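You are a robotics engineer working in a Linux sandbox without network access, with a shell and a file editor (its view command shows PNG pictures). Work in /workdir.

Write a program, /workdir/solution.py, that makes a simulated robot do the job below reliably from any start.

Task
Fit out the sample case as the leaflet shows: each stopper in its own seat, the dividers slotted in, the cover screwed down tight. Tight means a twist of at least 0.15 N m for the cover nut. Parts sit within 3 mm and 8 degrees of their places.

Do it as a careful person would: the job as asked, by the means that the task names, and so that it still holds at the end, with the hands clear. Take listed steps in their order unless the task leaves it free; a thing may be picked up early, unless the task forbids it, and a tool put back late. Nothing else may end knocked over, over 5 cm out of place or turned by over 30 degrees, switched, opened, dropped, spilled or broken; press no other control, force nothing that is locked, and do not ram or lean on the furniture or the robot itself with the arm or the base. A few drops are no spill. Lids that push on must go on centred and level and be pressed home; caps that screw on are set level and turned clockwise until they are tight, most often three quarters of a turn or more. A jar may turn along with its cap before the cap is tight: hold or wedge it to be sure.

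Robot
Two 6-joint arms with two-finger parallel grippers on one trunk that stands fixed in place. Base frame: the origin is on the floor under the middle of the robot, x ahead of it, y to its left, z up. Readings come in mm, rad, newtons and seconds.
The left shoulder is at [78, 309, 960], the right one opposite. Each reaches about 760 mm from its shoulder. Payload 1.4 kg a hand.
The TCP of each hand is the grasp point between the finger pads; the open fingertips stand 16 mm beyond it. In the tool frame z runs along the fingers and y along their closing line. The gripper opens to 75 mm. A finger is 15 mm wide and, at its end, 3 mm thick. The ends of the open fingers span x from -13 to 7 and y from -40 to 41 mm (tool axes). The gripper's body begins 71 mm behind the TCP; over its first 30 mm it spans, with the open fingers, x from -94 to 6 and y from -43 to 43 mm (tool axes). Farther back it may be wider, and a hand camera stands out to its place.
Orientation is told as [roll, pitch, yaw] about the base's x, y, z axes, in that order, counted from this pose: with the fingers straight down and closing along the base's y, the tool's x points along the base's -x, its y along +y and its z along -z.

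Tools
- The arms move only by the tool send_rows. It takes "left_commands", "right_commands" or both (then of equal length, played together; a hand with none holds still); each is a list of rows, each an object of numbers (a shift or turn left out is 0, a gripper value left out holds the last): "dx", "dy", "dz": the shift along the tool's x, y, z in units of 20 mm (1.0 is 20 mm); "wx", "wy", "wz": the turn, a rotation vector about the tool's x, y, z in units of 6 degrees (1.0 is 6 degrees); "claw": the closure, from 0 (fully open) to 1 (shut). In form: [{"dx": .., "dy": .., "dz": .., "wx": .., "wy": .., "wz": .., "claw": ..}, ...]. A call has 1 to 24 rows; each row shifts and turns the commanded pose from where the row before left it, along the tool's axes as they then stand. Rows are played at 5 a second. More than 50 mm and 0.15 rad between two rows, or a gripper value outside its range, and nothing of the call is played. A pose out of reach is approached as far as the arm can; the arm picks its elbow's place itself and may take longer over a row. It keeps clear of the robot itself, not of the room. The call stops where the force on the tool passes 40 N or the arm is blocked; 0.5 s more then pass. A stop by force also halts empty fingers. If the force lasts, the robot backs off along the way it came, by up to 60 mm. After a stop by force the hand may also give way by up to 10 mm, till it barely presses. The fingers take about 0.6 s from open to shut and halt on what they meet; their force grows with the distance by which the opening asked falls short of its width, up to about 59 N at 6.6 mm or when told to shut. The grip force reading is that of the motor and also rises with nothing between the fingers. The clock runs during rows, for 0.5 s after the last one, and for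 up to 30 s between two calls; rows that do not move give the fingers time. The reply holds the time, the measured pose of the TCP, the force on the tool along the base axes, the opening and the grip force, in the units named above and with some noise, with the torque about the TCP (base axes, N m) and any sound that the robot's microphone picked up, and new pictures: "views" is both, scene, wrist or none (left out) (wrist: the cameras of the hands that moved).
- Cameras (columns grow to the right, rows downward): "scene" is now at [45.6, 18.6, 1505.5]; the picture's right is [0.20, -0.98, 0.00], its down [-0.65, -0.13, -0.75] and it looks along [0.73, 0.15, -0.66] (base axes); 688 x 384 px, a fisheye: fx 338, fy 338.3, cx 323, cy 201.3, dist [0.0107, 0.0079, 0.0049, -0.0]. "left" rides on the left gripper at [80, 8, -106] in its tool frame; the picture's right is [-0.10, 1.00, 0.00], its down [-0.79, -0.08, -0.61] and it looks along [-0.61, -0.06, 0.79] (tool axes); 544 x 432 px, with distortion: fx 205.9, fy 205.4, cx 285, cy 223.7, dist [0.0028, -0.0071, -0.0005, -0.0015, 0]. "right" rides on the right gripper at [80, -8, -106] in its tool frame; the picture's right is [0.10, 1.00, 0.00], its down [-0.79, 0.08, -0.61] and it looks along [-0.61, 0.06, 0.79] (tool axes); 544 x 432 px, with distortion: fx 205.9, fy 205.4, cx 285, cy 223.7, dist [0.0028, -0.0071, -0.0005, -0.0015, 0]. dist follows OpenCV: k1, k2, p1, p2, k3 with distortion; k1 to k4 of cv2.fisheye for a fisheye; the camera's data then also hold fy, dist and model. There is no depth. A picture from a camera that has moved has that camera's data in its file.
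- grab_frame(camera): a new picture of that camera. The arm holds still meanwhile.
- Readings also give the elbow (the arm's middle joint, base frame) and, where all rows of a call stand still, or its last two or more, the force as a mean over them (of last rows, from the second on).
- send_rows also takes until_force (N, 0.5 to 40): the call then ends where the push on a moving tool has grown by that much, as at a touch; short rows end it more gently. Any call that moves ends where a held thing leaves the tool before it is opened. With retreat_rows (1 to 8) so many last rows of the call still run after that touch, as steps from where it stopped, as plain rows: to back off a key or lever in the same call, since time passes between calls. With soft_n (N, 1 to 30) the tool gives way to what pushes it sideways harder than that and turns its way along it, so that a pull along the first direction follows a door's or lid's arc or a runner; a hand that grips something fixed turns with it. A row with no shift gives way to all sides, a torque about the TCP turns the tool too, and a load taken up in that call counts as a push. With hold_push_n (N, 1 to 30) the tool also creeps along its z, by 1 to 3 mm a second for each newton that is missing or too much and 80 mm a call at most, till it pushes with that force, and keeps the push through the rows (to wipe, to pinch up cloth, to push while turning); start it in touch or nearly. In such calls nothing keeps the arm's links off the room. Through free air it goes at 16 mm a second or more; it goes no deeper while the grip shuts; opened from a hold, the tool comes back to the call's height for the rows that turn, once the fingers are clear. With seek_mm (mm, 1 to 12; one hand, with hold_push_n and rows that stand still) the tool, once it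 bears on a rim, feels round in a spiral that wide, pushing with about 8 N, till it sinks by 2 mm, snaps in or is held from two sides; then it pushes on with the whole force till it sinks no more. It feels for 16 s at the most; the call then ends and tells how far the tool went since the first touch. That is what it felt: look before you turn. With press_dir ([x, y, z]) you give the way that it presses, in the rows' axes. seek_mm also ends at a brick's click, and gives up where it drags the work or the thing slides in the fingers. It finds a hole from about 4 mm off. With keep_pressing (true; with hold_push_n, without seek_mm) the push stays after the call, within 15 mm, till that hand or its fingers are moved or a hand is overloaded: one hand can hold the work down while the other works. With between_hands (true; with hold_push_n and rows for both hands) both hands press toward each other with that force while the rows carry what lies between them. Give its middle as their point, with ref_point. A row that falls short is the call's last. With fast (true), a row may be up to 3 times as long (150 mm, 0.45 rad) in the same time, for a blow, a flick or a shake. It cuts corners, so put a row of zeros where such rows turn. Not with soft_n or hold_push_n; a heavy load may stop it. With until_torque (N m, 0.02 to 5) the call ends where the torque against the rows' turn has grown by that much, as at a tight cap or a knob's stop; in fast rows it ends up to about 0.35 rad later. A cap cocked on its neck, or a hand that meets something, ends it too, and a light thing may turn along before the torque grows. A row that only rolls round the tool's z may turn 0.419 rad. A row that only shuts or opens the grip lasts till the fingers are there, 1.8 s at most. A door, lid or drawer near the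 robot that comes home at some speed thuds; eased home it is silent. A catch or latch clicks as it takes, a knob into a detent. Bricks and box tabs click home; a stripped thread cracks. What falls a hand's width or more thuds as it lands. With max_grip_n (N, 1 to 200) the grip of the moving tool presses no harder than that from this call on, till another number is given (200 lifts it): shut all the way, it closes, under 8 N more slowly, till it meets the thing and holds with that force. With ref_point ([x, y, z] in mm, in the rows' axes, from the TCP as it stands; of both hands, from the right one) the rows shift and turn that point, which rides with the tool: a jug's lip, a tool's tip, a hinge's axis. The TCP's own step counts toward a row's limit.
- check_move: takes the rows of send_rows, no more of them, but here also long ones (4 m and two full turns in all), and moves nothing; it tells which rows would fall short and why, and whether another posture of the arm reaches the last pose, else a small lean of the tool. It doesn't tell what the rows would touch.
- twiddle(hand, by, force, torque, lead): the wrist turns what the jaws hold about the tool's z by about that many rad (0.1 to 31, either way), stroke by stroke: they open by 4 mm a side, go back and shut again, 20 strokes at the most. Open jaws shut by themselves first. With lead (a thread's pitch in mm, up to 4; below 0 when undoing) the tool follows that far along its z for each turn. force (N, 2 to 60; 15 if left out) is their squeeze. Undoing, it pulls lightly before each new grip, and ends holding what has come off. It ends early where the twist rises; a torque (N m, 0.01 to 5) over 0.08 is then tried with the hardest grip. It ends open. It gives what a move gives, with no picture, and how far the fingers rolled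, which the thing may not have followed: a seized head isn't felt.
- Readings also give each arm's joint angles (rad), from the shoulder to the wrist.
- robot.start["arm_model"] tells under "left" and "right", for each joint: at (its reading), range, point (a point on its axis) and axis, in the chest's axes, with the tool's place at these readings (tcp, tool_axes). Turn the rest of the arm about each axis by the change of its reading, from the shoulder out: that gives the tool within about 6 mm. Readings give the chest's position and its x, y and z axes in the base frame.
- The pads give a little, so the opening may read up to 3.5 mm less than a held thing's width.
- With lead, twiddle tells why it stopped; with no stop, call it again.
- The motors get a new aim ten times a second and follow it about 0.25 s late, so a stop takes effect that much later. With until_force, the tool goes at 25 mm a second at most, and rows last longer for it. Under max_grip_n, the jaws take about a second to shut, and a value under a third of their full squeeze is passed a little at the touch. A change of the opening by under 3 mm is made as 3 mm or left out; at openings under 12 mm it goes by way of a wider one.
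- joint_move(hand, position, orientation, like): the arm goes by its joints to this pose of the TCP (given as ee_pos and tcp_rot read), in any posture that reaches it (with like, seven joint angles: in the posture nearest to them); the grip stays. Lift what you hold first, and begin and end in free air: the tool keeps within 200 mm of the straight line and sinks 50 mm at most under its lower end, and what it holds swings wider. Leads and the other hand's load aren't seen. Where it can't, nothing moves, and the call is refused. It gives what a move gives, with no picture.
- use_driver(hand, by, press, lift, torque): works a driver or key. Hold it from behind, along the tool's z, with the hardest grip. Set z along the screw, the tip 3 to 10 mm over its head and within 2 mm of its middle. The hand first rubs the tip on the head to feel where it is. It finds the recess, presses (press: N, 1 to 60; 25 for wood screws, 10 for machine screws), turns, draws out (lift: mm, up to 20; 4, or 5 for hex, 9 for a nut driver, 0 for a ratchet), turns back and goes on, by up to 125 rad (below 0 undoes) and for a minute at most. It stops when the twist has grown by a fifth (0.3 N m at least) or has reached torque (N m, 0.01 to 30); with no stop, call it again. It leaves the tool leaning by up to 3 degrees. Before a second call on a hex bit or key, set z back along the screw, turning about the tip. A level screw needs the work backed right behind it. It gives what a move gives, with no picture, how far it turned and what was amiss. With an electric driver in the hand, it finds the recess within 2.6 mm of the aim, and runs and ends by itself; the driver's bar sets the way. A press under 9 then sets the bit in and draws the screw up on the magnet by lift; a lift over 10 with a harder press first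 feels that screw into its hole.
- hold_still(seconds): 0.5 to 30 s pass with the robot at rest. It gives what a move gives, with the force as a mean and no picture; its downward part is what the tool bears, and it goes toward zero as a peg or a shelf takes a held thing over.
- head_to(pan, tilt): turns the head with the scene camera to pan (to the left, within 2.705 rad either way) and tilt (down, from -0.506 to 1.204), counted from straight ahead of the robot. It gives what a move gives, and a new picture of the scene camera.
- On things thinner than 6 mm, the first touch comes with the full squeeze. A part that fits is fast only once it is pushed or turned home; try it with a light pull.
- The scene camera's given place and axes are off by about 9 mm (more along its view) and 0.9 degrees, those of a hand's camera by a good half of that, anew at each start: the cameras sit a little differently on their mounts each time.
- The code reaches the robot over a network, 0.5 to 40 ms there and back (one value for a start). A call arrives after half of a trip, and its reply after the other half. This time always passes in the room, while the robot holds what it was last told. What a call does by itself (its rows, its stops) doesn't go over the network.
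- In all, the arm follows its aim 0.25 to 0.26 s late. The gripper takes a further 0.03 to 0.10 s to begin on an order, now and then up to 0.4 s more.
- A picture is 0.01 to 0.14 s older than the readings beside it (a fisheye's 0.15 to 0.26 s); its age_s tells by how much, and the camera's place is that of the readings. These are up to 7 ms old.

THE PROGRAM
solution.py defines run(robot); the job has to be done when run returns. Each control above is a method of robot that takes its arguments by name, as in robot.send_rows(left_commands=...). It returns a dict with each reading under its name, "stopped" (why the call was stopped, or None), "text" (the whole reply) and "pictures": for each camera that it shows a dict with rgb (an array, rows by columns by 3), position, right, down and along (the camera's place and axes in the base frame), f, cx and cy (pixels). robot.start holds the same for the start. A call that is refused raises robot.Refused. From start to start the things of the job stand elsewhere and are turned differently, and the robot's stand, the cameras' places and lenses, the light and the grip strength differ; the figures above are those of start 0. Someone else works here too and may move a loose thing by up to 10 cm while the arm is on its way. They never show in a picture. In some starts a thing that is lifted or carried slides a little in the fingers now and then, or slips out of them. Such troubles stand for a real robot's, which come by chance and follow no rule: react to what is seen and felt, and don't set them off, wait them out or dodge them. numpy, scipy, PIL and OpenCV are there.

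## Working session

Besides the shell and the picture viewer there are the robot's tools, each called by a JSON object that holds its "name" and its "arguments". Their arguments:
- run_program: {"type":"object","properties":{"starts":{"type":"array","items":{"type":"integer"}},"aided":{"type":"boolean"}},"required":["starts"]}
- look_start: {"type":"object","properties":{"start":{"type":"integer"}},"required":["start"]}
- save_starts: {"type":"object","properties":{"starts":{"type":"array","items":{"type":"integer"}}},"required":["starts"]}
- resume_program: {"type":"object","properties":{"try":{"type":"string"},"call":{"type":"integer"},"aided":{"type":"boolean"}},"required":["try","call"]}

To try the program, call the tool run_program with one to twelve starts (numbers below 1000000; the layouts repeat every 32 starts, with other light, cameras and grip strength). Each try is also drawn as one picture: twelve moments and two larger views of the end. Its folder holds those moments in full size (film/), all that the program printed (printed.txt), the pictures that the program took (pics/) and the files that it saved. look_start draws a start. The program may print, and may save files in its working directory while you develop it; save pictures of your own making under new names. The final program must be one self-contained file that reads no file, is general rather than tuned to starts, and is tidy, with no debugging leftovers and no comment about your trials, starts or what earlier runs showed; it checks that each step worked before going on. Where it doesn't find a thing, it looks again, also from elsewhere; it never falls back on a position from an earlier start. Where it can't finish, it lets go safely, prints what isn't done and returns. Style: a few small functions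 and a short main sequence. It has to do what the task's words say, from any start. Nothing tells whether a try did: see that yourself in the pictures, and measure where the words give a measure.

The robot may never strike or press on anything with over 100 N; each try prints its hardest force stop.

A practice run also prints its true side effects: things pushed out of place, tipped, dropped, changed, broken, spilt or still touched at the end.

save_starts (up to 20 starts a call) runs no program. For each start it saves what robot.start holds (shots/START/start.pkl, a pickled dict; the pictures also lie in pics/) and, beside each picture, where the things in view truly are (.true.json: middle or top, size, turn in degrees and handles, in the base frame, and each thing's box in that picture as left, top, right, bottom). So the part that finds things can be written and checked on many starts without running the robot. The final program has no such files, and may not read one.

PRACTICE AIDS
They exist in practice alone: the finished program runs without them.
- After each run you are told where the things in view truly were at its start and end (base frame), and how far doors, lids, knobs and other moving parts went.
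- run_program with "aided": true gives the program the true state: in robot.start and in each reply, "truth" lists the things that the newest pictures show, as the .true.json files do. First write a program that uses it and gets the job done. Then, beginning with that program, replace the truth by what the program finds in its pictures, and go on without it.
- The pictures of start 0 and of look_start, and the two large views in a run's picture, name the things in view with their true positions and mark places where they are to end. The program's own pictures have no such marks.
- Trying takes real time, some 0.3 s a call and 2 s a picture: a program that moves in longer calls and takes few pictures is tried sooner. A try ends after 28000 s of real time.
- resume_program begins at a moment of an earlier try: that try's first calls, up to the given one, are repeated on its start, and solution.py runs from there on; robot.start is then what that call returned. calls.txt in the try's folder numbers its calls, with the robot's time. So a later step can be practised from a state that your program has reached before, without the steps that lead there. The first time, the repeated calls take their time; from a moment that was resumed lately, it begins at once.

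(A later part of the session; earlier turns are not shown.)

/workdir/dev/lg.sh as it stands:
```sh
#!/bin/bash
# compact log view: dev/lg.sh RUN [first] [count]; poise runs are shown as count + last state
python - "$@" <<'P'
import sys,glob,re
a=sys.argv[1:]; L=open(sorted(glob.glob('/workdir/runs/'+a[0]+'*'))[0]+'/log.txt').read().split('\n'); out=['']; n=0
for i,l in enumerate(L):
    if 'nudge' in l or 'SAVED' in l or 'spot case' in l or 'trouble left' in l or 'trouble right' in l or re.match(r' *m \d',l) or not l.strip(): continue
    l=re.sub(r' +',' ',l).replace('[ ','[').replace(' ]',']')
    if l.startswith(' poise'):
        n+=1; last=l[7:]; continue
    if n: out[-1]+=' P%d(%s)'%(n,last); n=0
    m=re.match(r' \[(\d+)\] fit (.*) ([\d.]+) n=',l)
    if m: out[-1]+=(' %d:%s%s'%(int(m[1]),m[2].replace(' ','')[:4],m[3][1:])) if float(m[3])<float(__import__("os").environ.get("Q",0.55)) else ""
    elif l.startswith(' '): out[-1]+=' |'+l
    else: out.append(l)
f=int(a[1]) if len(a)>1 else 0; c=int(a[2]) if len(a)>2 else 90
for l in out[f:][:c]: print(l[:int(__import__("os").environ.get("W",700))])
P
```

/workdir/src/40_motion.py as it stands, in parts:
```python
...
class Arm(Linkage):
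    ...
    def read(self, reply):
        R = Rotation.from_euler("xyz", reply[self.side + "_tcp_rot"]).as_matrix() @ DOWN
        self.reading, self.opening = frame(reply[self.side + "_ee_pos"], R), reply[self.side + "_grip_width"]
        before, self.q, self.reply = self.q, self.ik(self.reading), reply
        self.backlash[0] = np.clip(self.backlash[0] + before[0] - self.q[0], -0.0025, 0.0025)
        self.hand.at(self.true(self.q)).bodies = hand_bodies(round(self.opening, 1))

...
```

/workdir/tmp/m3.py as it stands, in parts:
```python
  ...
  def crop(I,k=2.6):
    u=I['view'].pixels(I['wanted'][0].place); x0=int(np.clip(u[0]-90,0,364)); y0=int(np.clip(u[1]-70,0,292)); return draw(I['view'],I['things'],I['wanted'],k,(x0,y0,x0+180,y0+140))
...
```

```bash
cd /workdir; cat > dev/lg2.sh <<'E'
#!/bin/bash
# only steps with trouble, without hints/gains
Q=${Q:-0} W=100000 dev/lg.sh $1 0 100000 | python -c "
import sys,re
T=sys.stdin.read()
T=re.sub(r' \| (hints|again|bare|spot|adjust)[^|\n]*?(?= \||\n| P\d| \d+:)','',T); T=re.sub(r' \| gain \S+ 0 \[[^|\n]*?(?= \||\n| P\d| \d+:)','',T)
T=re.sub(r'(\d\d\.\d)\d',r'\1',T)
for s in T.split('STEP ')[1:]:
    if 'TROUBLE' in s or 'CRASH' in s:
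        if not s.startswith('survey'): print('\n'.join(l[:${W:-330}] for l in ('STEP '+s).strip().split('\n')))
"
E
chmod +x dev/lg2.sh; dev/lg2.sh 042_start5
```

```text
STEP park_nut cover nut 116.9 call 65 real 102 P4(0.13 0.54 h -1.2) | gripped 24.3 [1.55 0.08 1.46] | down [0.14 -0. -0.99] 0.44
DROP cover nut [483.8 171.9 839.2] | HEARD 144.2 heard: thud
TROUBLE dropped on purpose 146.7 | gain 0.19 0.97 [514.6 169.5 738.2] [-0. -0.02 1.] | FOUND [515. 169. 744.] 1.33 P4(0.13 0.47 h 0.4) | gripped 24.6 [-1.32 -0.44 -0.] | down [0.57 0. -0.82] 0.94
STEP park_nut cover nut 241.1 call 151 real 211 P11(0.75 0.92 h -0.4) P5(0.72 0.56 h 0.5) | gripped 24.3 [-1.01 0.13 0.01] | down [0.03 -0. -1.] 1.46
DROP cover nut [435.0 -306.9 835.1] | HEARD 282.3 heard: thud
TROUBLE dropped on purpose 284.8 | gain 0.05 0.65 [514.7 -288.2 763.2] [-0.03 -0.08 -1.] | FOUND [515. -289. 758.] 174.9
straighten right [0.6 -0.31 -0.74] 25.3 174.9
TROUBLE the cover nut isn't where it was 327.6 | gain 0.06 0.70 [515.4 -287.5 762.1] [-0.05 -0.06 -1.] | FOUND [515. -288. 757.] 175.4
straighten right [0.58 -0.33 -0.74] 25.3 175.4
TROUBLE the cover nut isn't where it was 391.2 | gain 0.06 0.61 [514.9 -289.1 747.8] [-0.01 0.07 1.] | FOUND [515. -289. 753.] 4.14
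TROUBLE the cover nut isn't where it was 522.4 | gain 0.06 0.68 [515.0 -289.1 748.0] [-0.02 0.03 1.] | FOUND [515. -289. 754.] 2.30
TROUBLE the cover nut isn't where it was 581.0
STEP put_stopper long wine cork 630.0 call 397 real 493 | off seat [70.1 -498.5 -0.4] 0.00
long wine cork right 17.6 [0.4 -0.04 -0.91] 630.0 P6(0.55 0.51 h 0.2) | gripped 24.3 [0.22 0.19 0.39]
DROP long wine cork [425.2 -39.4 830.8] | true [426. -14. 761.] tilt 90
TROUBLE dropped on purpose 654.4 | gain 0.28 0.84 [426.8 -27.9 749.3] [1. 0.04 -0.] | FOUND [427. -28. 762.] 0.13 | true [426. -14. 761.] tilt 90 | off seat [23.9 -149.0 0.97] 0.13
long wine cork left 12.9 [0.14 0. -0.99] 658.7
straighten right [-0.03 0.67 -0.74] 53.8 0.13 P3(0.50 0.22 h 0.6) | gripped 53.8 [0.39 -0.64 -0.19] | down [0.11 0.63 -0.77] 0.00 | gain 0.31 0.98 [470.3 -377.2 746.2] [0.99 -0.16 -0.] | FOUND [470. -377. 759.] 0.15 | true [482. -359. 761.] tilt 90
long wine cork right 17.6 [0.4 -0.06 -0.91] 733.8 P2(0.74 0.71 h 0.2) | gripped 24.3 [-0.27 0.03 0.47] P5(0.15 0.67 h 8.0) P6(0.42 0.60 h 6.8) | entered -6.36 | seated [-0.81 -1.39 1.45] | off seat [-0.49 -0.98 0.] 0.00 | TRUE [-34.9 118.3 20.] tilt 90
STEP put_stopper natural wine cork 775.6 call 504 real 613 | off seat [84.7 -290.7 -0.4] 0.00
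natural wine cork right 19.2 [0.14 -0.01 -0.99] 775.6 P6(6.74 2.15 h 14.0)
TROUBLE the fingers don't get down to the natural wine cork 789.4 | gain 0.28 0.89 [485.4 -225.2 748.2] [0.99 -0.1 -0.01] | FOUND [486. -225. 760.] 0.67 | true [492. -207. 760.] tilt 90 | off seat [85.0 -287.7 -0.17] 0.67
natural wine cork right 19.2 [0.13 -0.01 -0.99] 813.8 P6(3.34 1.43 h 12.6)
TROUBLE the fingers don't get down to the natural wine cork 830.6 | gain 0.28 0.84 [485.2 -226.2 748.4] [0.99 -0.12 -0.02] | FOUND [486. -226. 760.] 1.22 | true [492. -209. 760.] tilt 90 | off seat [84.9 -288.7 0.03] 1.22
natural wine cork right 19.2 [0.12 -0.02 -0.99] 854.1 P6(3.75 1.62 h 12.4)
TROUBLE the fingers don't get down to the natural wine cork 871.2 | gain 0.28 0.86 [484.9 -228.9 748.3] [0.99 -0.13 -0.03] | gain 0.15 0.73 [478.1 -264.2 749.] [0.77 0.63 -0.13] | FOUND [485. -229. 760.] 1.52 | true [492. -211. 760.] tilt 90 | off seat [84.7 -291.5 -0.08] 1.52
natural wine cork right 19.2 [0.11 -0.01 -0.99] 895.0 P6(6.26 1.89 h 12.5)
TROUBLE the fingers don't get down to the natural wine cork 912.1 | gain 0.28 0.82 [485.4 -232.5 748.7] [0.99 -0.12 -0.03] | gain 0.15 0.64 [478.7 -267.9 748.9] [0.77 0.62 -0.12] | FOUND [486. -233. 761.] 1.66 | true [492. -215. 760.] tilt 90 | off seat [85.2 -295.0 0.37] 1.66
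natural wine cork right 19.2 [0.11 -0.02 -0.99] 936.1 P6(4.60 2.09 h 12.5)
TROUBLE the fingers don't get down to the natural wine cork 952.0
STEP put_stopper dark granule cork 990.3 call 665 real 815 | off seat [78.5 -229.1 -0.4] 0.00
dark granule cork right 19.3 [0.07 -0.01 -1.] 990.3
TROUBLE the dark granule cork isn't where it was 995.4 | gain 0.11 0.89 [479.5 -269.3 750.1] [0.79 0.61 -0.09] | FOUND [480. -269. 762.] 5.02 | true [488. -251. 763.] tilt 81 | off seat [80.1 -211.2 1.72] 5.02
dark granule cork right 17.4 [0.2 0.16 -0.97] 1020.0 P2(0.81 1.40 h 0.8) | gripped 22.1 [0.16 -0.65 -0.43]
DROP dark granule cork [425.2 -110.4 829.6] | true [429. -91. 766.] tilt 70
TROUBLE dropped on purpose 1040.9
TROUBLE the dark granule cork isn't to be seen 1146.7
TROUBLE the dark granule cork isn't to be seen 1251.4
TROUBLE the dark granule cork isn't to be seen 1355.7
STEP put_stopper short wine cork 1355.7 call 890 real 1064 | off seat [74.9 -218.6 -0.4] 0.00
short wine cork right 17.9 [0.21 -0.02 -0.98] 1355.7
TROUBLE the short wine cork isn't where it was 1362.1 | gain 0.31 0.96 [514.7 -339.6 747.0] [0.98 -0.18 0.01] | FOUND [515. -340. 758.] 0.32 | true [525. -320. 759.] tilt 90 | off seat [115.4 -221.7 -1.34] 0.32
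short wine cork right 18.2 [0.14 -0.03 -0.99] 1385.7 P5(0.20 0.62 h 1.2) | gripped 21.4 [-0.21 -0.22 -0.88] P2(0.27 0.35 h 4.1) | entered -5.45 | seated [-0.13 -0.28 1.21] | off seat [0.07 0.06 0.] 0.00 | TRUE [-36.2 -119.8 19.] tilt 90
STEP put_stopper jar bung 1515.1 call 1020 real 1214 | off seat [88.0 -245.4 -0.4] 0.00
jar bung right 22.5 [0.21 -0. -0.98] 1515.1 P4(0.45 0.26 h 0.2) | gripped 38.4 [0.47 -0.27 0.85]
DROP jar bung [477.3 13.9 822.9] | true [477. 33. 765.] tilt 0
TROUBLE dropped on purpose 1541.7 | gain 0.42 0.97 [482.7 18.1 753.4] [-0.01 0. 1.] | FOUND [483. 18. 766.] 0.65 | true [477. 33. 765.] tilt 0 | off seat [6.98 16.5 5.05] 0.65
jar bung left 17.2 [0.27 -0.1 -0.96] 1569.6
straighten left [0.29 0.26 -0.92] 37.8 0.65 P6(0.15 1.41 h 0.3) | gripped 38.1 [-0.1 -0.24 0.11] | down [-0.21 -0.37 -0.91] 0.85 | gain 0.35 0.79 [419.0 227.7 734.3] [0.04 0.05 1.] | FOUND [420. 228. 747.] 3.65 | true [405. 241. 752.] tilt 0
jar bung left 19.0 [0.12 0.09 -0.99] 1640.1 P2(0.86 0.49 h -0.4) | gripped 38.1 [-0.67 -0.2 0.36] P2(0.23 0.99 h 7.1) | drawn [-1.65 -1.21 3.33] [0.12] | level [0.41 0.48 0.56] | off seat [0.12 -0.02 0.] 0.00 | TRUE [35. -0.2 20.] tilt 0
STEP put_stopper metal-top stopper 1676.5 call 1128 real 1352 | off seat [84.2 -233.6 -0.4] 0.00
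metal-top stopper right 23.0 [0.14 -0. -0.99] 1553.2 P6(0.51 0.62 h -0.1) | gripped 18.9 [0.35 -0.02 1.15]
DROP metal-top stopper [510.6 -137.9 820.9] | true [593. -124. 754.] tilt 107
TROUBLE dropped on purpose 1708.0 | gain 0.21 0.78 [605.9 -147.1 758.0] [-0.94 0.22 -0.28] | FOUND [591. -144. 753.] 106.1 | true [593. -124. 754.] tilt 107 | off seat [119.1 -84.7 -11.2] 106.1
straighten right [0.59 -0.14 -0.8] 19.5 106.1 P3(0.86 0.57 h 0.0)
TROUBLE the metal-top stopper isn't where it was 1747.7 | gain 0.31 0.72 [607.8 -147.0 756.5] [-0.95 0.19 -0.23] | FOUND [592. -144. 753.] 103.2 | true [594. -124. 754.] tilt 107 | off seat [120.6 -85.0 -11.9] 103.2
straighten right [0.45 -0.09 -0.89] 19.5 103.2 P3(0.72 0.98 h -1.0) P2(0.55 0.42 h -0.6) | gripped 18.9 [0.13 0.19 0.06] | down [0.12 0.21 -0.97] 88.7 | gain 0.15 0.92 [514.6 -436.2 764.0] [-0.47 -0.85 -0.24] | FOUND [507. -450. 760.] 103.8 | true [522. -430. 762.] tilt 107
straighten right [0.3 0.54 -0.79] 19.5 103.8 P4(0.44 0.33 h 0.6) | gripped 18.9 [2.02 -0.07 -0.71] | down [0.69 0. -0.72] 26.4 | gain 0.21 0.87 [495.3 -446.2 745.9] [0. 0.03 1.] | FOUND [495. -446. 762.] 1.77 | true [510. -426. 764.] tilt 0
metal-top stopper right 23.5 [0.07 -0.03 -1.] 1877.2 P7(0.40 0.16 h -0.0) | gripped 18.9 [0.48 0.07 0.67] P2(0.09 0.58 h 4.3) | drawn [-0.3 1.17 2.1] [-0.43] | level [1.02 -0.18 0.25] | off seat [0.1 0.11 0.] 0.00 | TRUE [33.9 -60.2 26.] tilt 1
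STEP put_stopper tapered flask cork 1919.1 call 1299 real 1552 | off seat [69.3 -279.4 -0.4] 0.00
tapered flask cork right 23.1 [0.05 0.04 -1.] 1919.1 P4(0.53 0.54 h -0.9) P5(0.17 0.69 h -0.4) | gripped 19.5 [0.2 0.01 0.38]
DROP tapered flask cork [515.8 -299.2 819.2] | true [524. -279. 776.] tilt 0
TROUBLE dropped on purpose 1945.0 | gain 0.30 0.70 [514.3 -299.3 757.5] [0.02 0.07 1.] | FOUND [515. -298. 774.] 4.51 | true [524. -279. 776.] tilt 0 | off seat [45.3 -180.3 9.1] 4.51
tapered flask cork right 23.5 [0.05 -0.07 -1.] 1971.2 P4(0.49 1.42 h 0.5) | gripped 19.5 [0.77 -0.37 0.34] P3(0.56 0.23 h 6.1) P2(0.40 0.65 h 6.1) | drawn [-0.94 -0.93 0.91] [-0.88] | level [0.75 -1.92 0.16] | off seat [-0.27 -1.04 0.] 0.00 | TRUE [33.8 -121.3 25.] tilt 3
STEP put_stopper dark granule cork 2049.2 call 1409 real 1668 | off seat [25.6 -55.5 -8.4] 0.00
dark granule cork right 11.6 [0.07 0. -1.] 2049.2
straighten right [0.03 0. -1.] 23 0.00
TROUBLE the dark granule cork isn't where it was 2054.8 | gain 0.02 0.82 [443.4 -107.4 747.8] [0.61 0.79 -0.01] | FOUND [444. -107. 759.] 0.62 | true [445. -93. 759.] tilt 90 | off seat [41.8 -49.4 -0.51] 0.62
dark granule cork right 3.11 [0.04 0.05 -1.] 2079.8
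straighten left [0.36 -0.28 -0.89] 43.6 0.62 P6(0.83 0.79 h 1.0) | gripped 43.8 [-0.66 0.38 -0.42] | down [-0. -0.53 -0.85] 1.69 | gain 0.16 0.96 [418.9 231.4 735.0] [1. 0. -0.01] | FOUND [419. 231. 747.] 0.74 | true [405. 244. 752.] tilt 90
dark granule cork left 15.9 [0.13 -0. -0.99] 2141.8 P5(0.79 0.67 h 0.6) | gripped 22.4 [-0.1 -0.5 -0.3] P4(0.52 0.52 h 6.3) | entered -5.63 | seated [-1.53 1.14 0.94] | off seat [-0.65 0.83 0.] 0.00 | TRUE [-35.1 -58.8 19.] tilt 90
```

```bash
cd /workdir; cat dev/m.py; python dev/m.py 042_start2 2 0.5 25 478 255 176
```

```text
import sys,cv2,numpy as np
# m.py run cols scale [x0,y0,x1,y1] n n n...
run,cols,sc=sys.argv[1],int(sys.argv[2]),float(sys.argv[3]); a=sys.argv[4:]; box=None
import glob
run=sorted(glob.glob('/workdir/runs/'+run+'*'))[0]
if ',' in a[0]: box=[int(x) for x in a[0].split(',')]; a=a[1:]
ims=[]
for n in a:
    im=cv2.imread(f'{run}/f{int(n):03d}.jpg')
    if box: im=im[box[1]:box[3],box[0]:box[2]]
    im=cv2.resize(im,None,fx=sc,fy=sc,interpolation=cv2.INTER_AREA if sc<1 else cv2.INTER_CUBIC); cv2.putText(im,n,(3,14),0,0.5,(0,255,255),1); ims.append(im)
H=max(i.shape[0] for i in ims);W=max(i.shape[1] for i in ims)
ims=[cv2.copyMakeBorder(i,0,H-i.shape[0],0,W-i.shape[1],0) for i in ims]
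while len(ims)%cols: ims.append(ims[0]*0)
cv2.imwrite('/workdir/tmp/a.png',np.vstack([np.hstack(ims[i:i+cols]) for i in range(0,len(ims),cols)]))
```

View /workdir/tmp/a.png

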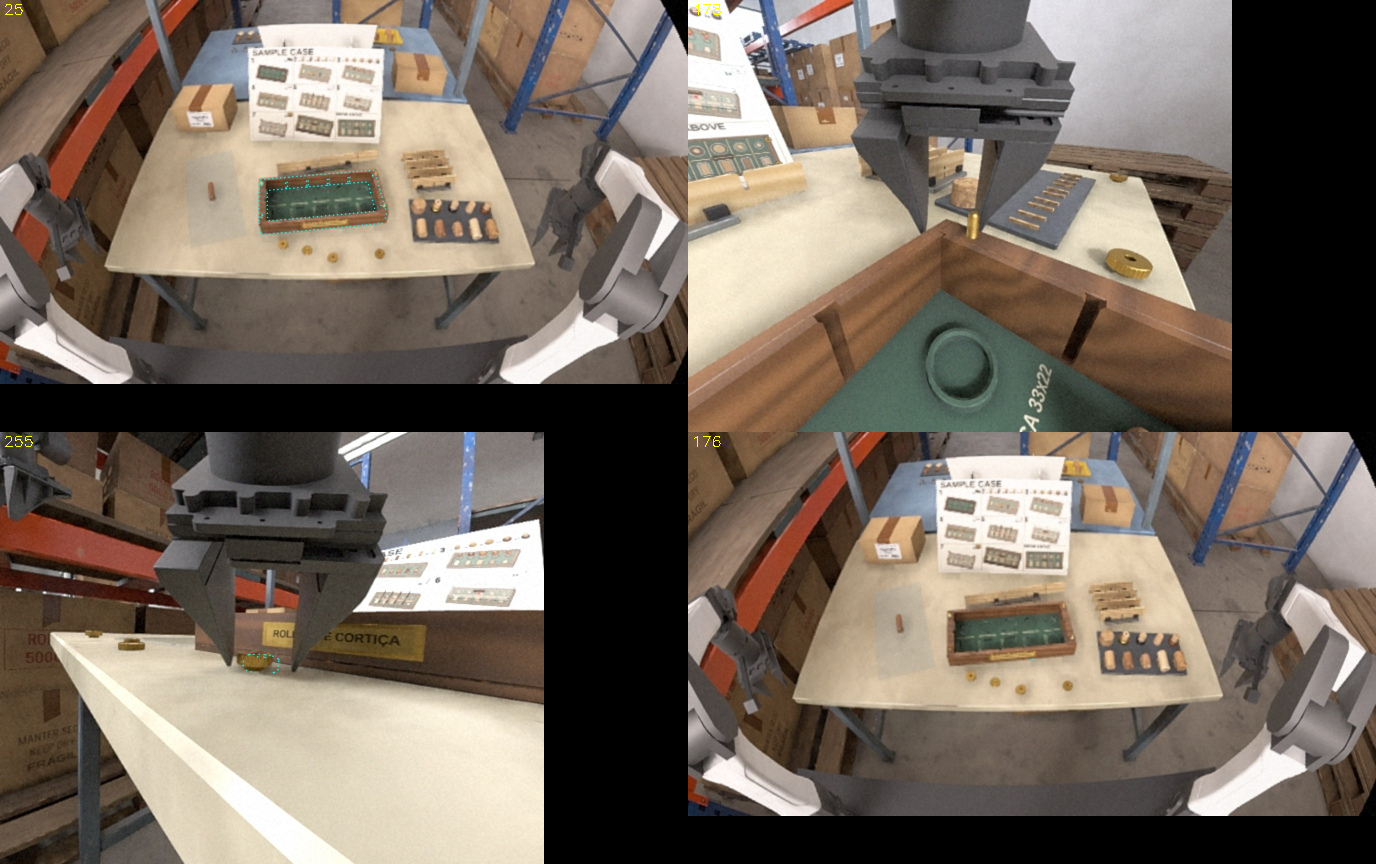

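```bash
cd /workdir; W=300 dev/lg2.sh 042_start4 | grep -v "^[a-z -]* \(right\|left\) [12][0-9]\.[0-9] \[.*TRUE" | cut -c1-300 | head -60
```

```text
STEP park_nut cover nut 117.3 call 65 real 97 P3(1.00 0.58 h 0.1) | gripped 24.7 [-0.91 0.06 0.61] | down [-0.02 -0. -1.] 1.23
DROP cover nut [433.0 116.6 836.0] | HEARD 142.9 heard: thud
TROUBLE dropped on purpose 145.5 | gain 0.08 0.83 [448.7 101.0 750.9] [-0.02 0.04 -1.] | FOUND [449. 101. 745.] 177.3
straighten left [0.34 0.42 -0.84] 25.3 177.3 P16(1.33 0.45 h 2.0) P16(1.43 0.62 h 2.4) P16(1.34 0.67 h 2.1) | gripped 24.5 [2.31 1.04 -1.33] | down [0.35 0.6 -0.72] 104.5 | gain 0.11 0.86 [412.7 146.9 754.7] [-0.02 0.05 -1.] | FOUND [413. 147. 749.] 176.7
straighten left [-0. -0.62 -0.79] 25.3 176.7 P4(0.65 0.11 h 0.1) | gripped 24.3 [0.05 -0.24 -0.92] | down [0.24 0.65 -0.72] 95.0 | gain 0.22 0.94 [424.9 229.9 750.8] [-0.42 -0.91 0.01] | FOUND [423. 225. 751.] 89.1
straighten left [0.26 0.56 -0.79] 25.3 89.1 P8(0.51 0.58 h -0.8) P6(5.48 3.09 h 9.9)
TROUBLE the fingers don't get down to the cover nut 380.6 | gain 0.23 0.91 [426.2 228.9 751.7] [-0.41 -0.91 0.02] | FOUND [424. 224. 752.] 89.0
straighten left [0.25 0.56 -0.79] 25.3 89.0 P3(0.82 0.43 h 0.6) P6(1.93 2.05 h 7.6)
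TROUBLE the fingers don't get down to the cover nut 436.2 | gain 0.23 0.77 [425.4 229.6 751.6] [-0.16 -0.99 -0.02] | FOUND [425. 224. 752.] 90.8
straighten left [0.1 0.61 -0.79] 25.3 90.8 P4(0.48 2.01 h -0.1) | gripped 23.9 [0.29 -0.07 -0.02] | down [0.69 -0. -0.72] 8.77 | gain 0.09 0.92 [422.3 136.4 741.0] [-0.03 -0.03 1.] | FOUND [422. 136. 747.] 2.33 P4(0.33 0.47 h -0.2) | gripped 24.3 [-0.18 0.14 0.63] | down [0.69 -0. -0.72] 1.16
STEP park_nut cover nut 579.2 call 388 real 457 P5(0.59 0.20 h -0.8) | gripped 24.5 [0.46 -0.12 1.44] | down [0.03 0. -1.] 1.89
DROP cover nut [432.6 -456.7 842.6] | HEARD 611.1 heard: thud | HEARD 613.7 heard: thud, thud
TROUBLE dropped on purpose 613.7 | gain 0.04 0.84 [426.3 366.3 739.5] [-0.02 -0.04 1.] | FOUND [426. 366. 745.] 2.68
straighten left [-0.11 -0.2 -0.97] 25.3 2.68 P16(0.95 1.74 h 1.3) P16(0.84 1.20 h 2.1) P16(0.47 0.46 h 1.8) | gripped 24.7 [-0.01 -0.55 -2.14] | down [-0.09 -0.26 -0.96] 0.15 | gain 0.08 0.87 [423.5 129.7 741.1] [-0.02 -0.05 1.] | FOUND [423. 129. 747.] 2.99 P3(0.25 0.22 h -0.3) P2(0.80 0.69 h 0.1) 
STEP put_stopper fat sparkling cork 993.6 call 682 real 761 | off seat [69.8 -439.4 -0.4] 0.00
fat sparkling cork right 22.5 [0.07 0.01 -1.] 993.6 P2(0.71 0.56 h -0.1) | gripped 29.6 [0.27 -0.75 0.64]
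DROP fat sparkling cork [423.8 -47.4 832.2] | true [415. -19. 763.] tilt 90
TROUBLE dropped on purpose 1018.5 | gain 0.32 0.98 [412.6 -19.8 748.8] [1. -0.01 -0.01] | FOUND [413. -20. 764.] 0.37 | true [415. -19. 763.] tilt 90 | off seat [10.2 -31.1 0.48] 0.37
STEP put_stopper short wine cork 1133.8 call 790 real 884 | off seat [50.0 -221.2 -0.4] 0.00
short wine cork right 19.0 [0.07 0.01 -1.] 1133.8 P2(0.66 0.73 h -0.5) | gripped 21.7 [1.12 -0.21 1.13]
DROP short wine cork [408.9 -140.6 833.5] | true [411. -137. 797.] tilt 90
TROUBLE dropped on purpose 1151.8
TROUBLE the short wine cork isn't to be seen 1257.1
TROUBLE the short wine cork isn't to be seen 1369.1
TROUBLE the short wine cork isn't to be seen 1475.7
TROUBLE the short wine cork isn't to be seen 1586.5
STEP put_stopper plastic-top stopper 1586.5 call 1058 real 1187 | off seat [51.7 -446.7 -0.4] 0.00
plastic-top stopper right 19.9 [0.53 -0. -0.85] 1566.0 P3(0.20 0.57 h 0.7) | gripped 19.0 [-0.55 0.26 0.28]
DROP plastic-top stopper [525.1 -321.7 825.9] | true [536. -315. 764.] tilt 0
TROUBLE dropped on purpose 1612.8 | gain 0.20 0.87 [530.0 -319.7 746.9] [-0. 0.01 1.] | FOUND [530. -320. 763.] 0.41 | true [536. -315. 764.] tilt 0 | off seat [63.6 -449.3 -1.46] 0.41
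STEP put_stopper jar bung 1715.8 call 1158 real 1305 | off seat [29. -227.2 -0.4] 0.00
jar bung right 22.0 [0.28 -0. -0.96] 1715.8 P3(0.56 0.23 h -0.6) | gripped 38.2 [0.95 0.07 1.12]
DROP jar bung [504.4 -216.5 835.2] | HEARD 1732.0 heard: thud | true [508. -214. 760.] tilt 0
TROUBLE dropped on purpose 1735.5 | gain 0.36 0.93 [503.0 -217.3 746.9] [0.01 -0.01 1.] | FOUND [503. -217. 760.] 0.59 | true [508. -214. 760.] tilt 0 | off seat [35.0 -227.6 -1.46] 0.59
STEP put_stopper metal-top stopper 1803.2 call 1226 real 1381 | off seat [41.3 -216.7 -0.4] 0.00
metal-top stopper right 23.4 [0.07 -0. -1.] 1803.2 P3(0.83 1.05 h 0.2) | gripped 19.0 [-0.22 -0.46 0.55]
DROP metal-top stopper [504.3 -139.5 828.6] | true [552. -122. 754.] tilt 107
TROUBLE dropped on purpose 1826.0
TROUBLE the metal-top stopper isn't to be seen 1929.6
TROUBLE the metal-top stopper isn't to be seen 2032.8
TROUBLE the metal-top stopper isn't to be seen 2135.7
TROUBLE the metal-top stopper isn't to be seen 2238.3
STEP put_stopper jar bung 2432.8 call 1640 real 1837 | off seat [1.14 -0.39 0.] 0.00 | off seat [1.3 -2.15 0.] 0.00
TROUBLE the jar bung isn't in its seat 2435.7 | gain 0.40 0.94 [472.3 17.0 752.1] [-0.01 -0.04 1.] | FOUND [472. 17. 765.] 2.25 | true [475. 20. 762.] tilt 3 | off seat [-0.42 -0.52 3.78] 2.25
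```

```bash
cd /workdir; W=260 dev/lg2.sh 042_start8 | grep -v "^STEP" | grep -v "^[a-z -]* \(right\|left\) [12][0-9]\.[0-9] \[.*gripped" | head -60
```

```text
DROP cover nut [443.8 124.9 814.4]
TROUBLE dropped on purpose 145.5 | gain 0.04 0.73 [491.8 140.9 752.1] [-0.94 0.34 -0.01] | FOUND [487. 143. 752.] 90.5
straighten left [0.63 -0.23 -0.74] 25.3 90.5 P6(0.94 0.61 h -0.6) P16(2.13 0.58 h -0.9) P16(1.30 0.78 h -0.6) | shut [0.84 3.71 -0.1] | gripped 24.3 [0.91 4.4 0.11] | down [-0.22 -0.6 -0.77] 9.33 | gain 0.05 0.80 [421.8 111.3 740.8] [0.03 -0.01 1.] | FOUND [42
DROP cover nut [423.0 -363.5 835.2]
TROUBLE dropped on purpose 353.8 | gain 0.03 0.72 [443.8 -367.4 748.6] [0.03 0.01 1.] | FOUND [444. -367. 754.] 1.70 P3(0.43 0.52 h -0.8) P3(0.84 0.63 h -0.7) | gripped 24.0 [0.42 -0.51 -0.05] | down [0.53 0. -0.85] 0.87
DROP long wine cork [433.5 -394.9 836.3] | true [471. -357. 761.] tilt 90
TROUBLE dropped on purpose 483.7 | gain 0.37 0.98 [444.3 -367.2 746.4] [0.99 -0.13 -0.01] | FOUND [444. -367. 759.] 0.61 | true [471. -357. 761.] tilt 90 | off seat [44.9 -482.7 -1.96] 0.61
long wine cork right -7.08 [0.39 -0.05 -0.92] 508.6
straighten right [0.04 0.31 -0.95] 53.8 0.61 P2(0.46 1.33 h -0.1) | gripped 53.7 [-0.46 0.27 0.86] | down [0. 0.6 -0.8] 1.08 | gain 0.41 0.98 [428.3 -391.3 747.0] [1. -0.05 -0.02] | FOUND [429. -391. 760.] 1.03 | true [456. -381. 761.] tilt 90
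DROP dark granule cork [426.8 -156.6 835.7] | true [429. -110. 765.] tilt 107
TROUBLE dropped on purpose 692.8 | gain 0.04 0.79 [412.9 -118.5 754.0] [0.88 0.4 0.25] | FOUND [410. -120. 765.] 14.5 | true [429. -110. 765.] tilt 107 | off seat [9.34 -54.2 5.27] 14.5
DROP wood-top stopper [485.6 -139.4 820.7] | true [504. -89. 763.] tilt 116
TROUBLE dropped on purpose 860.8 | gain 0.11 0.78 [489.3 -115.2 769.5] [-0.03 0.93 -0.37] | FOUND [489. -100. 763.] 111.4 | true [504. -89. 763.] tilt 116 | off seat [15.3 -154.7 -1.85] 111.4
rake right [488.8 -99.5 784.8] [-25. 0. 0.] P2(0.54 1.29 h 10.5) | gain 0.10 0.85 [488.6 -112.8 769.2] [-0.1 0.94 -0.33] | FOUND [487. -97. 764.] 109.5 | true [502. -86. 763.] tilt 113
rake right [487.0 -97.0 784.8] [-25. 0. 0.] P2(0.66 1.54 h 13.4) | gain 0.13 0.68 [478.9 -114.4 770.6] [0.08 0.95 -0.3] | FOUND [480. -98. 766.] 107.2 | true [495. -87. 766.] tilt 110
straighten right [0.03 0.37 -0.93] 19.5 107.2 P16(2.39 1.08 h -2.4) | HEARD 993.2 stopped in row 3 (right hand): the held thing left the tool; the commanded pose is now the measured one
TROUBLE the right arm was stopped: stopped in row 3 (right hand): the held thing left the tool; the commanded pose is now the measured one 994.0 | gain 0.14 0.78 [478.8 -113.6 771.8] [0.36 0.87 -0.34] | FOUND [485. -99. 766.] 109.9 | true [500. -88. 765.] tilt
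straighten right [0.17 0.42 -0.89] 19.5 109.9 P10(0.43 1.12 h 0.3)
TROUBLE the wood-top stopper isn't where it was 1042.4 | gain 0.12 0.60 [486.2 -138.3 766.7] [-0.09 0.95 0.3] | gain 0.11 0.65 [486.4 -139.0 767.3] [-0.08 0.98 0.21] | FOUND [485. -123. 771.] 78.1 | true [501. -109. 771.] tilt 51 | off seat [1.69 -178.6 5.57] 
straighten left [0.06 -0.67 -0.74] 19.5 78.1 P8(4.62 0.71 h 18.4)
TROUBLE the fingers don't get down to the wood-top stopper 1179.2 | gain 0.09 0.73 [480.8 -137.2 753.0] [-0.01 0.02 1.] | FOUND [481. -137. 770.] 1.20 | true [497. -125. 770.] tilt 0 | off seat [-4.42 -191.8 4.69] 1.20
DROP jar bung [510.5 -167.8 836.5] | true [534. -210. 760.] tilt 180
TROUBLE dropped on purpose 1288.7 | gain 0.34 0.87 [513.5 -222.2 773.4] [0.03 -0.08 -1.] | FOUND [514. -223. 761.] 175.3 | true [534. -210. 760.] tilt 180 | off seat [27.4 -218.8 -0.34] 175.3
straighten right [0.01 0.62 -0.79] 37.8 175.3 P3(0.14 1.46 h -0.7) P2(0.61 1.77 h -0.4) | gripped 39.3 [0.02 0.54 0.5] | down [0.35 0.6 -0.72] 95.6 | gain 0.42 0.96 [469.1 -462.1 767.6] [0.5 0.86 -0.09] | FOUND [476. -451. 766.] 95.1 | true [503. -439. 767.] t
straighten right [-0.31 -0.53 -0.79] 37.8 95.1 P2(0.35 1.92 h -1.1) P10(0.70 0.26 h -0.8) P16(2.14 1.44 h -0.3) | shut [-2.3 -2.32 -0.33] | gripped 36.3 [-2.3 -4.61 -2.19] | down [0.69 0. -0.72] 11.9 | gain 0.39 0.96 [474.6 -447.5 747.8] [-0. 0. 1.] | FOUND [4
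DROP tapered flask cork [508.1 -332.5 819.5] | true [525. -313. 764.] tilt 0
TROUBLE dropped on purpose 1573.5 | gain 0.21 0.92 [501.5 -326.2 747.6] [-0.01 0.02 1.] | FOUND [501. -326. 764.] 1.40 | true [525. -313. 764.] tilt 0 | off seat [13.4 -201.2 -0.8] 1.40
```

```bash
cd /workdir; for r in 4:"DROP metal" 4:"DROP short" 5:"DROP dark"; do f=$(ls -d runs/042_start${r%%:*}*)/log.txt; grep -A60 "${r#*:}" $f | grep -v "^ *m " | head -24 | tr '\n' ' ' | sed 's/  */ /g; s/fit //g' | cut -c1-900; echo; echo; done; cat dev/dv.py; ls runs/042_start4*/pics | wc -l;  ls runs/042_start4*/pics | tail -3
```

```text
DROP metal-top stopper [ 504.35 -139.55 828.67] true [ 552. -122. 754.] tilt 107 TROUBLE dropped on purpose 1826.00 spot case [0.26 0.08 0.07] [385] case 0.86 n=328 again case [438.34 11.65 740. ] -1.19 hints [ 0.02 436.35 -139.16] [ -0.11 485.63 -524.73] [ -0.13 410.26 -521.84] [ -0.17 450.84 287.01] [386] case 0.80 n=1135 [387] metal-top 0.33 n=99 gain 0.01 0 [ 504.69 -139.17 740. ] [0. 0. 1.] gain -0.12 0 [ 504.69 -139.17 740. ] [0. 0. 1.] [388] case 0.70 n=1214 [389] case 0.70 n=1213 gain -0.10 0 [ 504.69 -139.17 740. ] [0. 0. 1.] gain -0.15 0 [ 504.69 -139.17 740. ] [0. 0. 1.] gain -0.12 0 [ 504.69 -139.17 740. ] [0. 0. 1.] gain -0.13 0 [ 504.69 -139.17 740. ] [0. 0. 1.] gain -0.15 0 [ 504.69 -139.17 740. ] [0. 0. 1.] gain -0.20 0 [ 504.69 -139.17 740. ] [0. 0. 1.] gain -0.12 0 [ 504.69 -139.17 740. ] [0. 0. 1.] gain -0.18 0 [ 504.69 -139.17 740. ] [0. 0. 1.] TROUBLE the metal-top s


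DROP short wine cork [ 408.98 -140.67 833.52] true [ 411. -137. 797.] tilt 90 TROUBLE dropped on purpose 1151.80 spot case [0.29 0.11 0.1 ] [246] case 0.82 n=302 again case [438.2 11.75 740. ] -1.22 hints [ 0.35 427.03 -144.87] [ 0.09 514.98 -271.62] [ 0.07 520.15 -225.06] [ -0.07 491.7 -527.73] [247] case 0.75 n=1101 [248] short wine 0.27 n=53 [249] short wine 0.20 n=63 [250] short wine 0.28 n=55 gain 0.04 0 [ 408.93 -140.69 740. ] [1. 0.02 0. ] gain -0.01 0 [ 408.93 -140.69 740. ] [1. 0.02 0. ] [251] case 0.76 n=1109 [252] short wine 0.36 n=50 [253] short wine 0.24 n=54 [254] short wine 0.19 n=50 [255] short wine 0.30 n=51 gain 0.08 0 [ 408.93 -140.69 740. ] [1. 0.02 0. ] [256] short wine 0.30 n=12 [257] short wine 0.11 n=52 [258] short wine 0.04 n=32 [259] short wine 0.21 n=55 gain 0.04 0 [ 408.93 -140.69 740. ] [1. 0.02 0. ] 


DROP dark granule cork [ 425.2 -110.43 829.68] true [429. -91. 766.] tilt 70 TROUBLE dropped on purpose 1040.90 spot case [0.35 0.17 0.16] [295] case 0.82 n=286 again case [438.49 3.09 740. ] -0.73 hints [ 0.33 428.98 -105.5 ] [ 0.06 756.57 -280.4 ] [ 0.02 739.92 -252.64] [ -0.01 770.46 -302.61] [296] case 0.59 n=1219 [297] case 0.58 n=1218 gain -0.00 0 [ 426.1 -109.62 740. ] [0.89 0.46 0. ] gain -0.01 0 [ 426.1 -109.62 740. ] [0.89 0.46 0. ] [298] case 0.74 n=1294 [299] case 0.74 n=1292 gain -0.01 0 [ 426.1 -109.62 740. ] [0.89 0.46 0. ] gain -0.04 0 [ 426.1 -109.62 740. ] [0.89 0.46 0. ] gain -0.21 0 [ 426.1 -109.62 740. ] [0.89 0.46 0. ] gain -0.25 0 [ 426.1 -109.62 740. ] [0.89 0.46 0. ] gain -0.25 0 [ 426.1 -109.62 740. ] [0.89 0.46 0. ] gain -0.26 0 [ 426.1 -109.62 740. ] [0.89 0.46 0. ] gain -0.25 0 [ 426.1 -109.62 740. ] [0.89 0.46 0. ] gain -0.26 0 [ 426.1 -109.62 740. ] [0.89 0


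import glob,pickle,sys,time
import numpy as np
np.set_printoptions(suppress=True,precision=2,linewidth=200)
for f in sorted(glob.glob('/workdir/src/*.py')): exec(compile(open(f).read(),f,'exec'))
def draw(view,things,wanted,k=2,box=None,gamma=0.8,flip=True):
    im=cv2.resize((255*(view.rgb[:,:,::-1]/255)**gamma).astype(np.uint8),None,fx=k,fy=k,interpolation=cv2.INTER_CUBIC)
    P=view.outlines(things,wanted,3.0)[0]
    for u in view.pixels(P): cv2.circle(im,tuple(np.int32((u+.5)*k*16-8)),int(14),(255,255,0),-1,cv2.LINE_AA,4)
    if box: im=im[int(box[1]*k):int(box[3]*k),int(box[0]*k):int(box[2]*k)]
    return im[::-1,::-1].copy() if flip else im
def sheet(ims,cols,out='/workdir/tmp/a.png'):
    H=max(i.shape[0] for i in ims);W=max(i.shape[1] for i in ims)
    ims=[cv2.copyMakeBorder(i,0,H-i.shape[0],0,W-i.shape[1],0) for i in ims]
    while len(ims)%cols: ims.append(ims[0]*0)
    cv2.imwrite(out,np.vstack([np.hstack(ims[i:i+cols]) for i in range(0,len(ims),cols)]))
def log(*a): pass
def show(*a): pass
def dump(*a): pass
def catalogue():
    st = make_stoppers()
    L = [make_table(), make_tray(), make_case(st), make_stud(), make_cover(), make_nut(), make_long_divider(), make_short_divider(),
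         make_rack("long rack", (18, 70), 60, (0,)), make_rack("short rack", (72, 55), 45, RACK_PLACES), *st]
    return {t.name: t for t in L}
CAT = None
def undump(path):
    import copy
    global CAT
    CAT = CAT or catalogue()
    d = pickle.load(open(path, 'rb')); T = []
    for name, base, local, pose in d['things']:
        t = Thing('hand', hand_bodies(round(d['w'] or 40, 1))) if name == 'hand' else copy.copy(CAT[name])
        T.append(t)
    for t, (name, base, local, pose) in zip(T, d['things']):
        t.base, t.local = (T[base], local) if base >= 0 else (None, pose)
        if name == 'cover' and base >= 0 and T[base].name == 'case': t.bodies = make_cover('haze').bodies
    v = View(d['pic'], d['cam']) if isinstance(d['pic'], dict) else View(d['pic'][0], d['cam'][0]) if len(d['pic']) == 1 else Views([View(*a) for a in zip(d['pic'], d['cam'])])
    hands = [t for t in T if t.name == 'hand']
    hand = min(hands, key=lambda h: norm(h.place - v.pose[:3, 3])) if hands else None
    return v, T, {T[k]: s for k, s in d['loose'].items()}, [T[k] for k in d['wanted']], hand, d['sway']
950
994_right.png
999_right.json
999_right.png
```

```bash
cd /workdir; python - <<'E'
import cv2,glob,numpy as np
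r4=glob.glob('runs/042_start4*')[0]; r5=glob.glob('runs/042_start5*')[0]
a=cv2.imread(r4+'/f385.jpg')[300:620,400:1100]; b=cv2.imread(r4+'/f386.jpg'); c=cv2.imread(r5+'/f296.jpg'); d=cv2.imread(r4+'/f246.jpg')[300:620,400:1100]
b=cv2.resize(b[150:],None,fx=1400/b.shape[1],fy=1400/b.shape[1],interpolation=cv2.INTER_AREA); c=cv2.resize(c[150:],None,fx=1400/c.shape[1],fy=1400/c.shape[1],interpolation=cv2.INTER_AREA)
cv2.imwrite('tmp/a.png',np.vstack([np.hstack([a,d]),b,c]))
E
```

```text
(no output)
```

View /workdir/tmp/a.png

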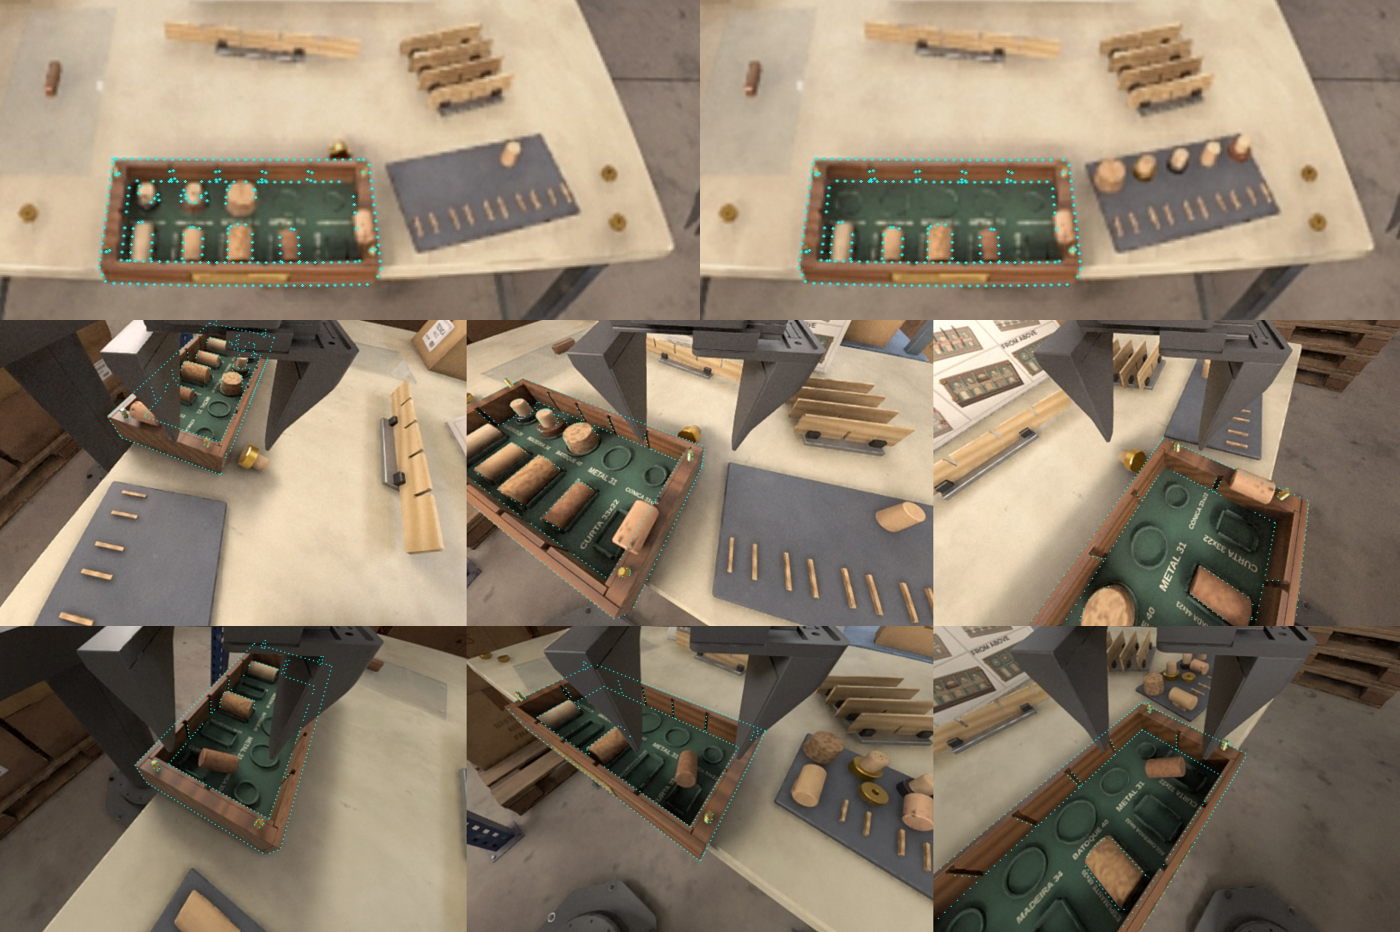

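```bash
cd /workdir; cat > dev/crop.py <<'E'
import cv2,glob,sys,numpy as np
# crop.py RUN:n ... -> zoomed crops round the drawn outline (each part of a multi-view)
ims=[]
for a in sys.argv[1:]:
    r,n=a.split(':'); im=cv2.imread(glob.glob('/workdir/runs/'+r+'*')[0]+'/f%03d.jpg'%int(n))
    for k in range(im.shape[1]//1088):
        p=im[:,k*1088:(k+1)*1088].astype(int); m=(p[...,0]>150)&(p[...,1]>150)&(p[...,0]-p[...,2]>70)
        if m.sum()<5: continue
        y,x=np.median(np.argwhere(m),0).astype(int); h=45
        ims.append(cv2.resize(np.uint8(p[max(y-h,0):y+h,max(x-h,0):x+h]),(180,180),interpolation=cv2.INTER_CUBIC)); cv2.putText(ims[-1],a[-5:],(3,12),0,0.4,(0,0,255),1)
while len(ims)%7: ims.append(ims[0]*0)
cv2.imwrite('/workdir/tmp/a.png',np.vstack([np.hstack(ims[i:i+7]) for i in range(0,len(ims),7)]))
E
python dev/crop.py 042_start2:183 042_start2:190 042_start2:191 042_start2:203 042_start2:204 042_start2:248 042_start2:253 042_start2:254 042_start2:263 042_start2:264
```

```text
(no output)
```

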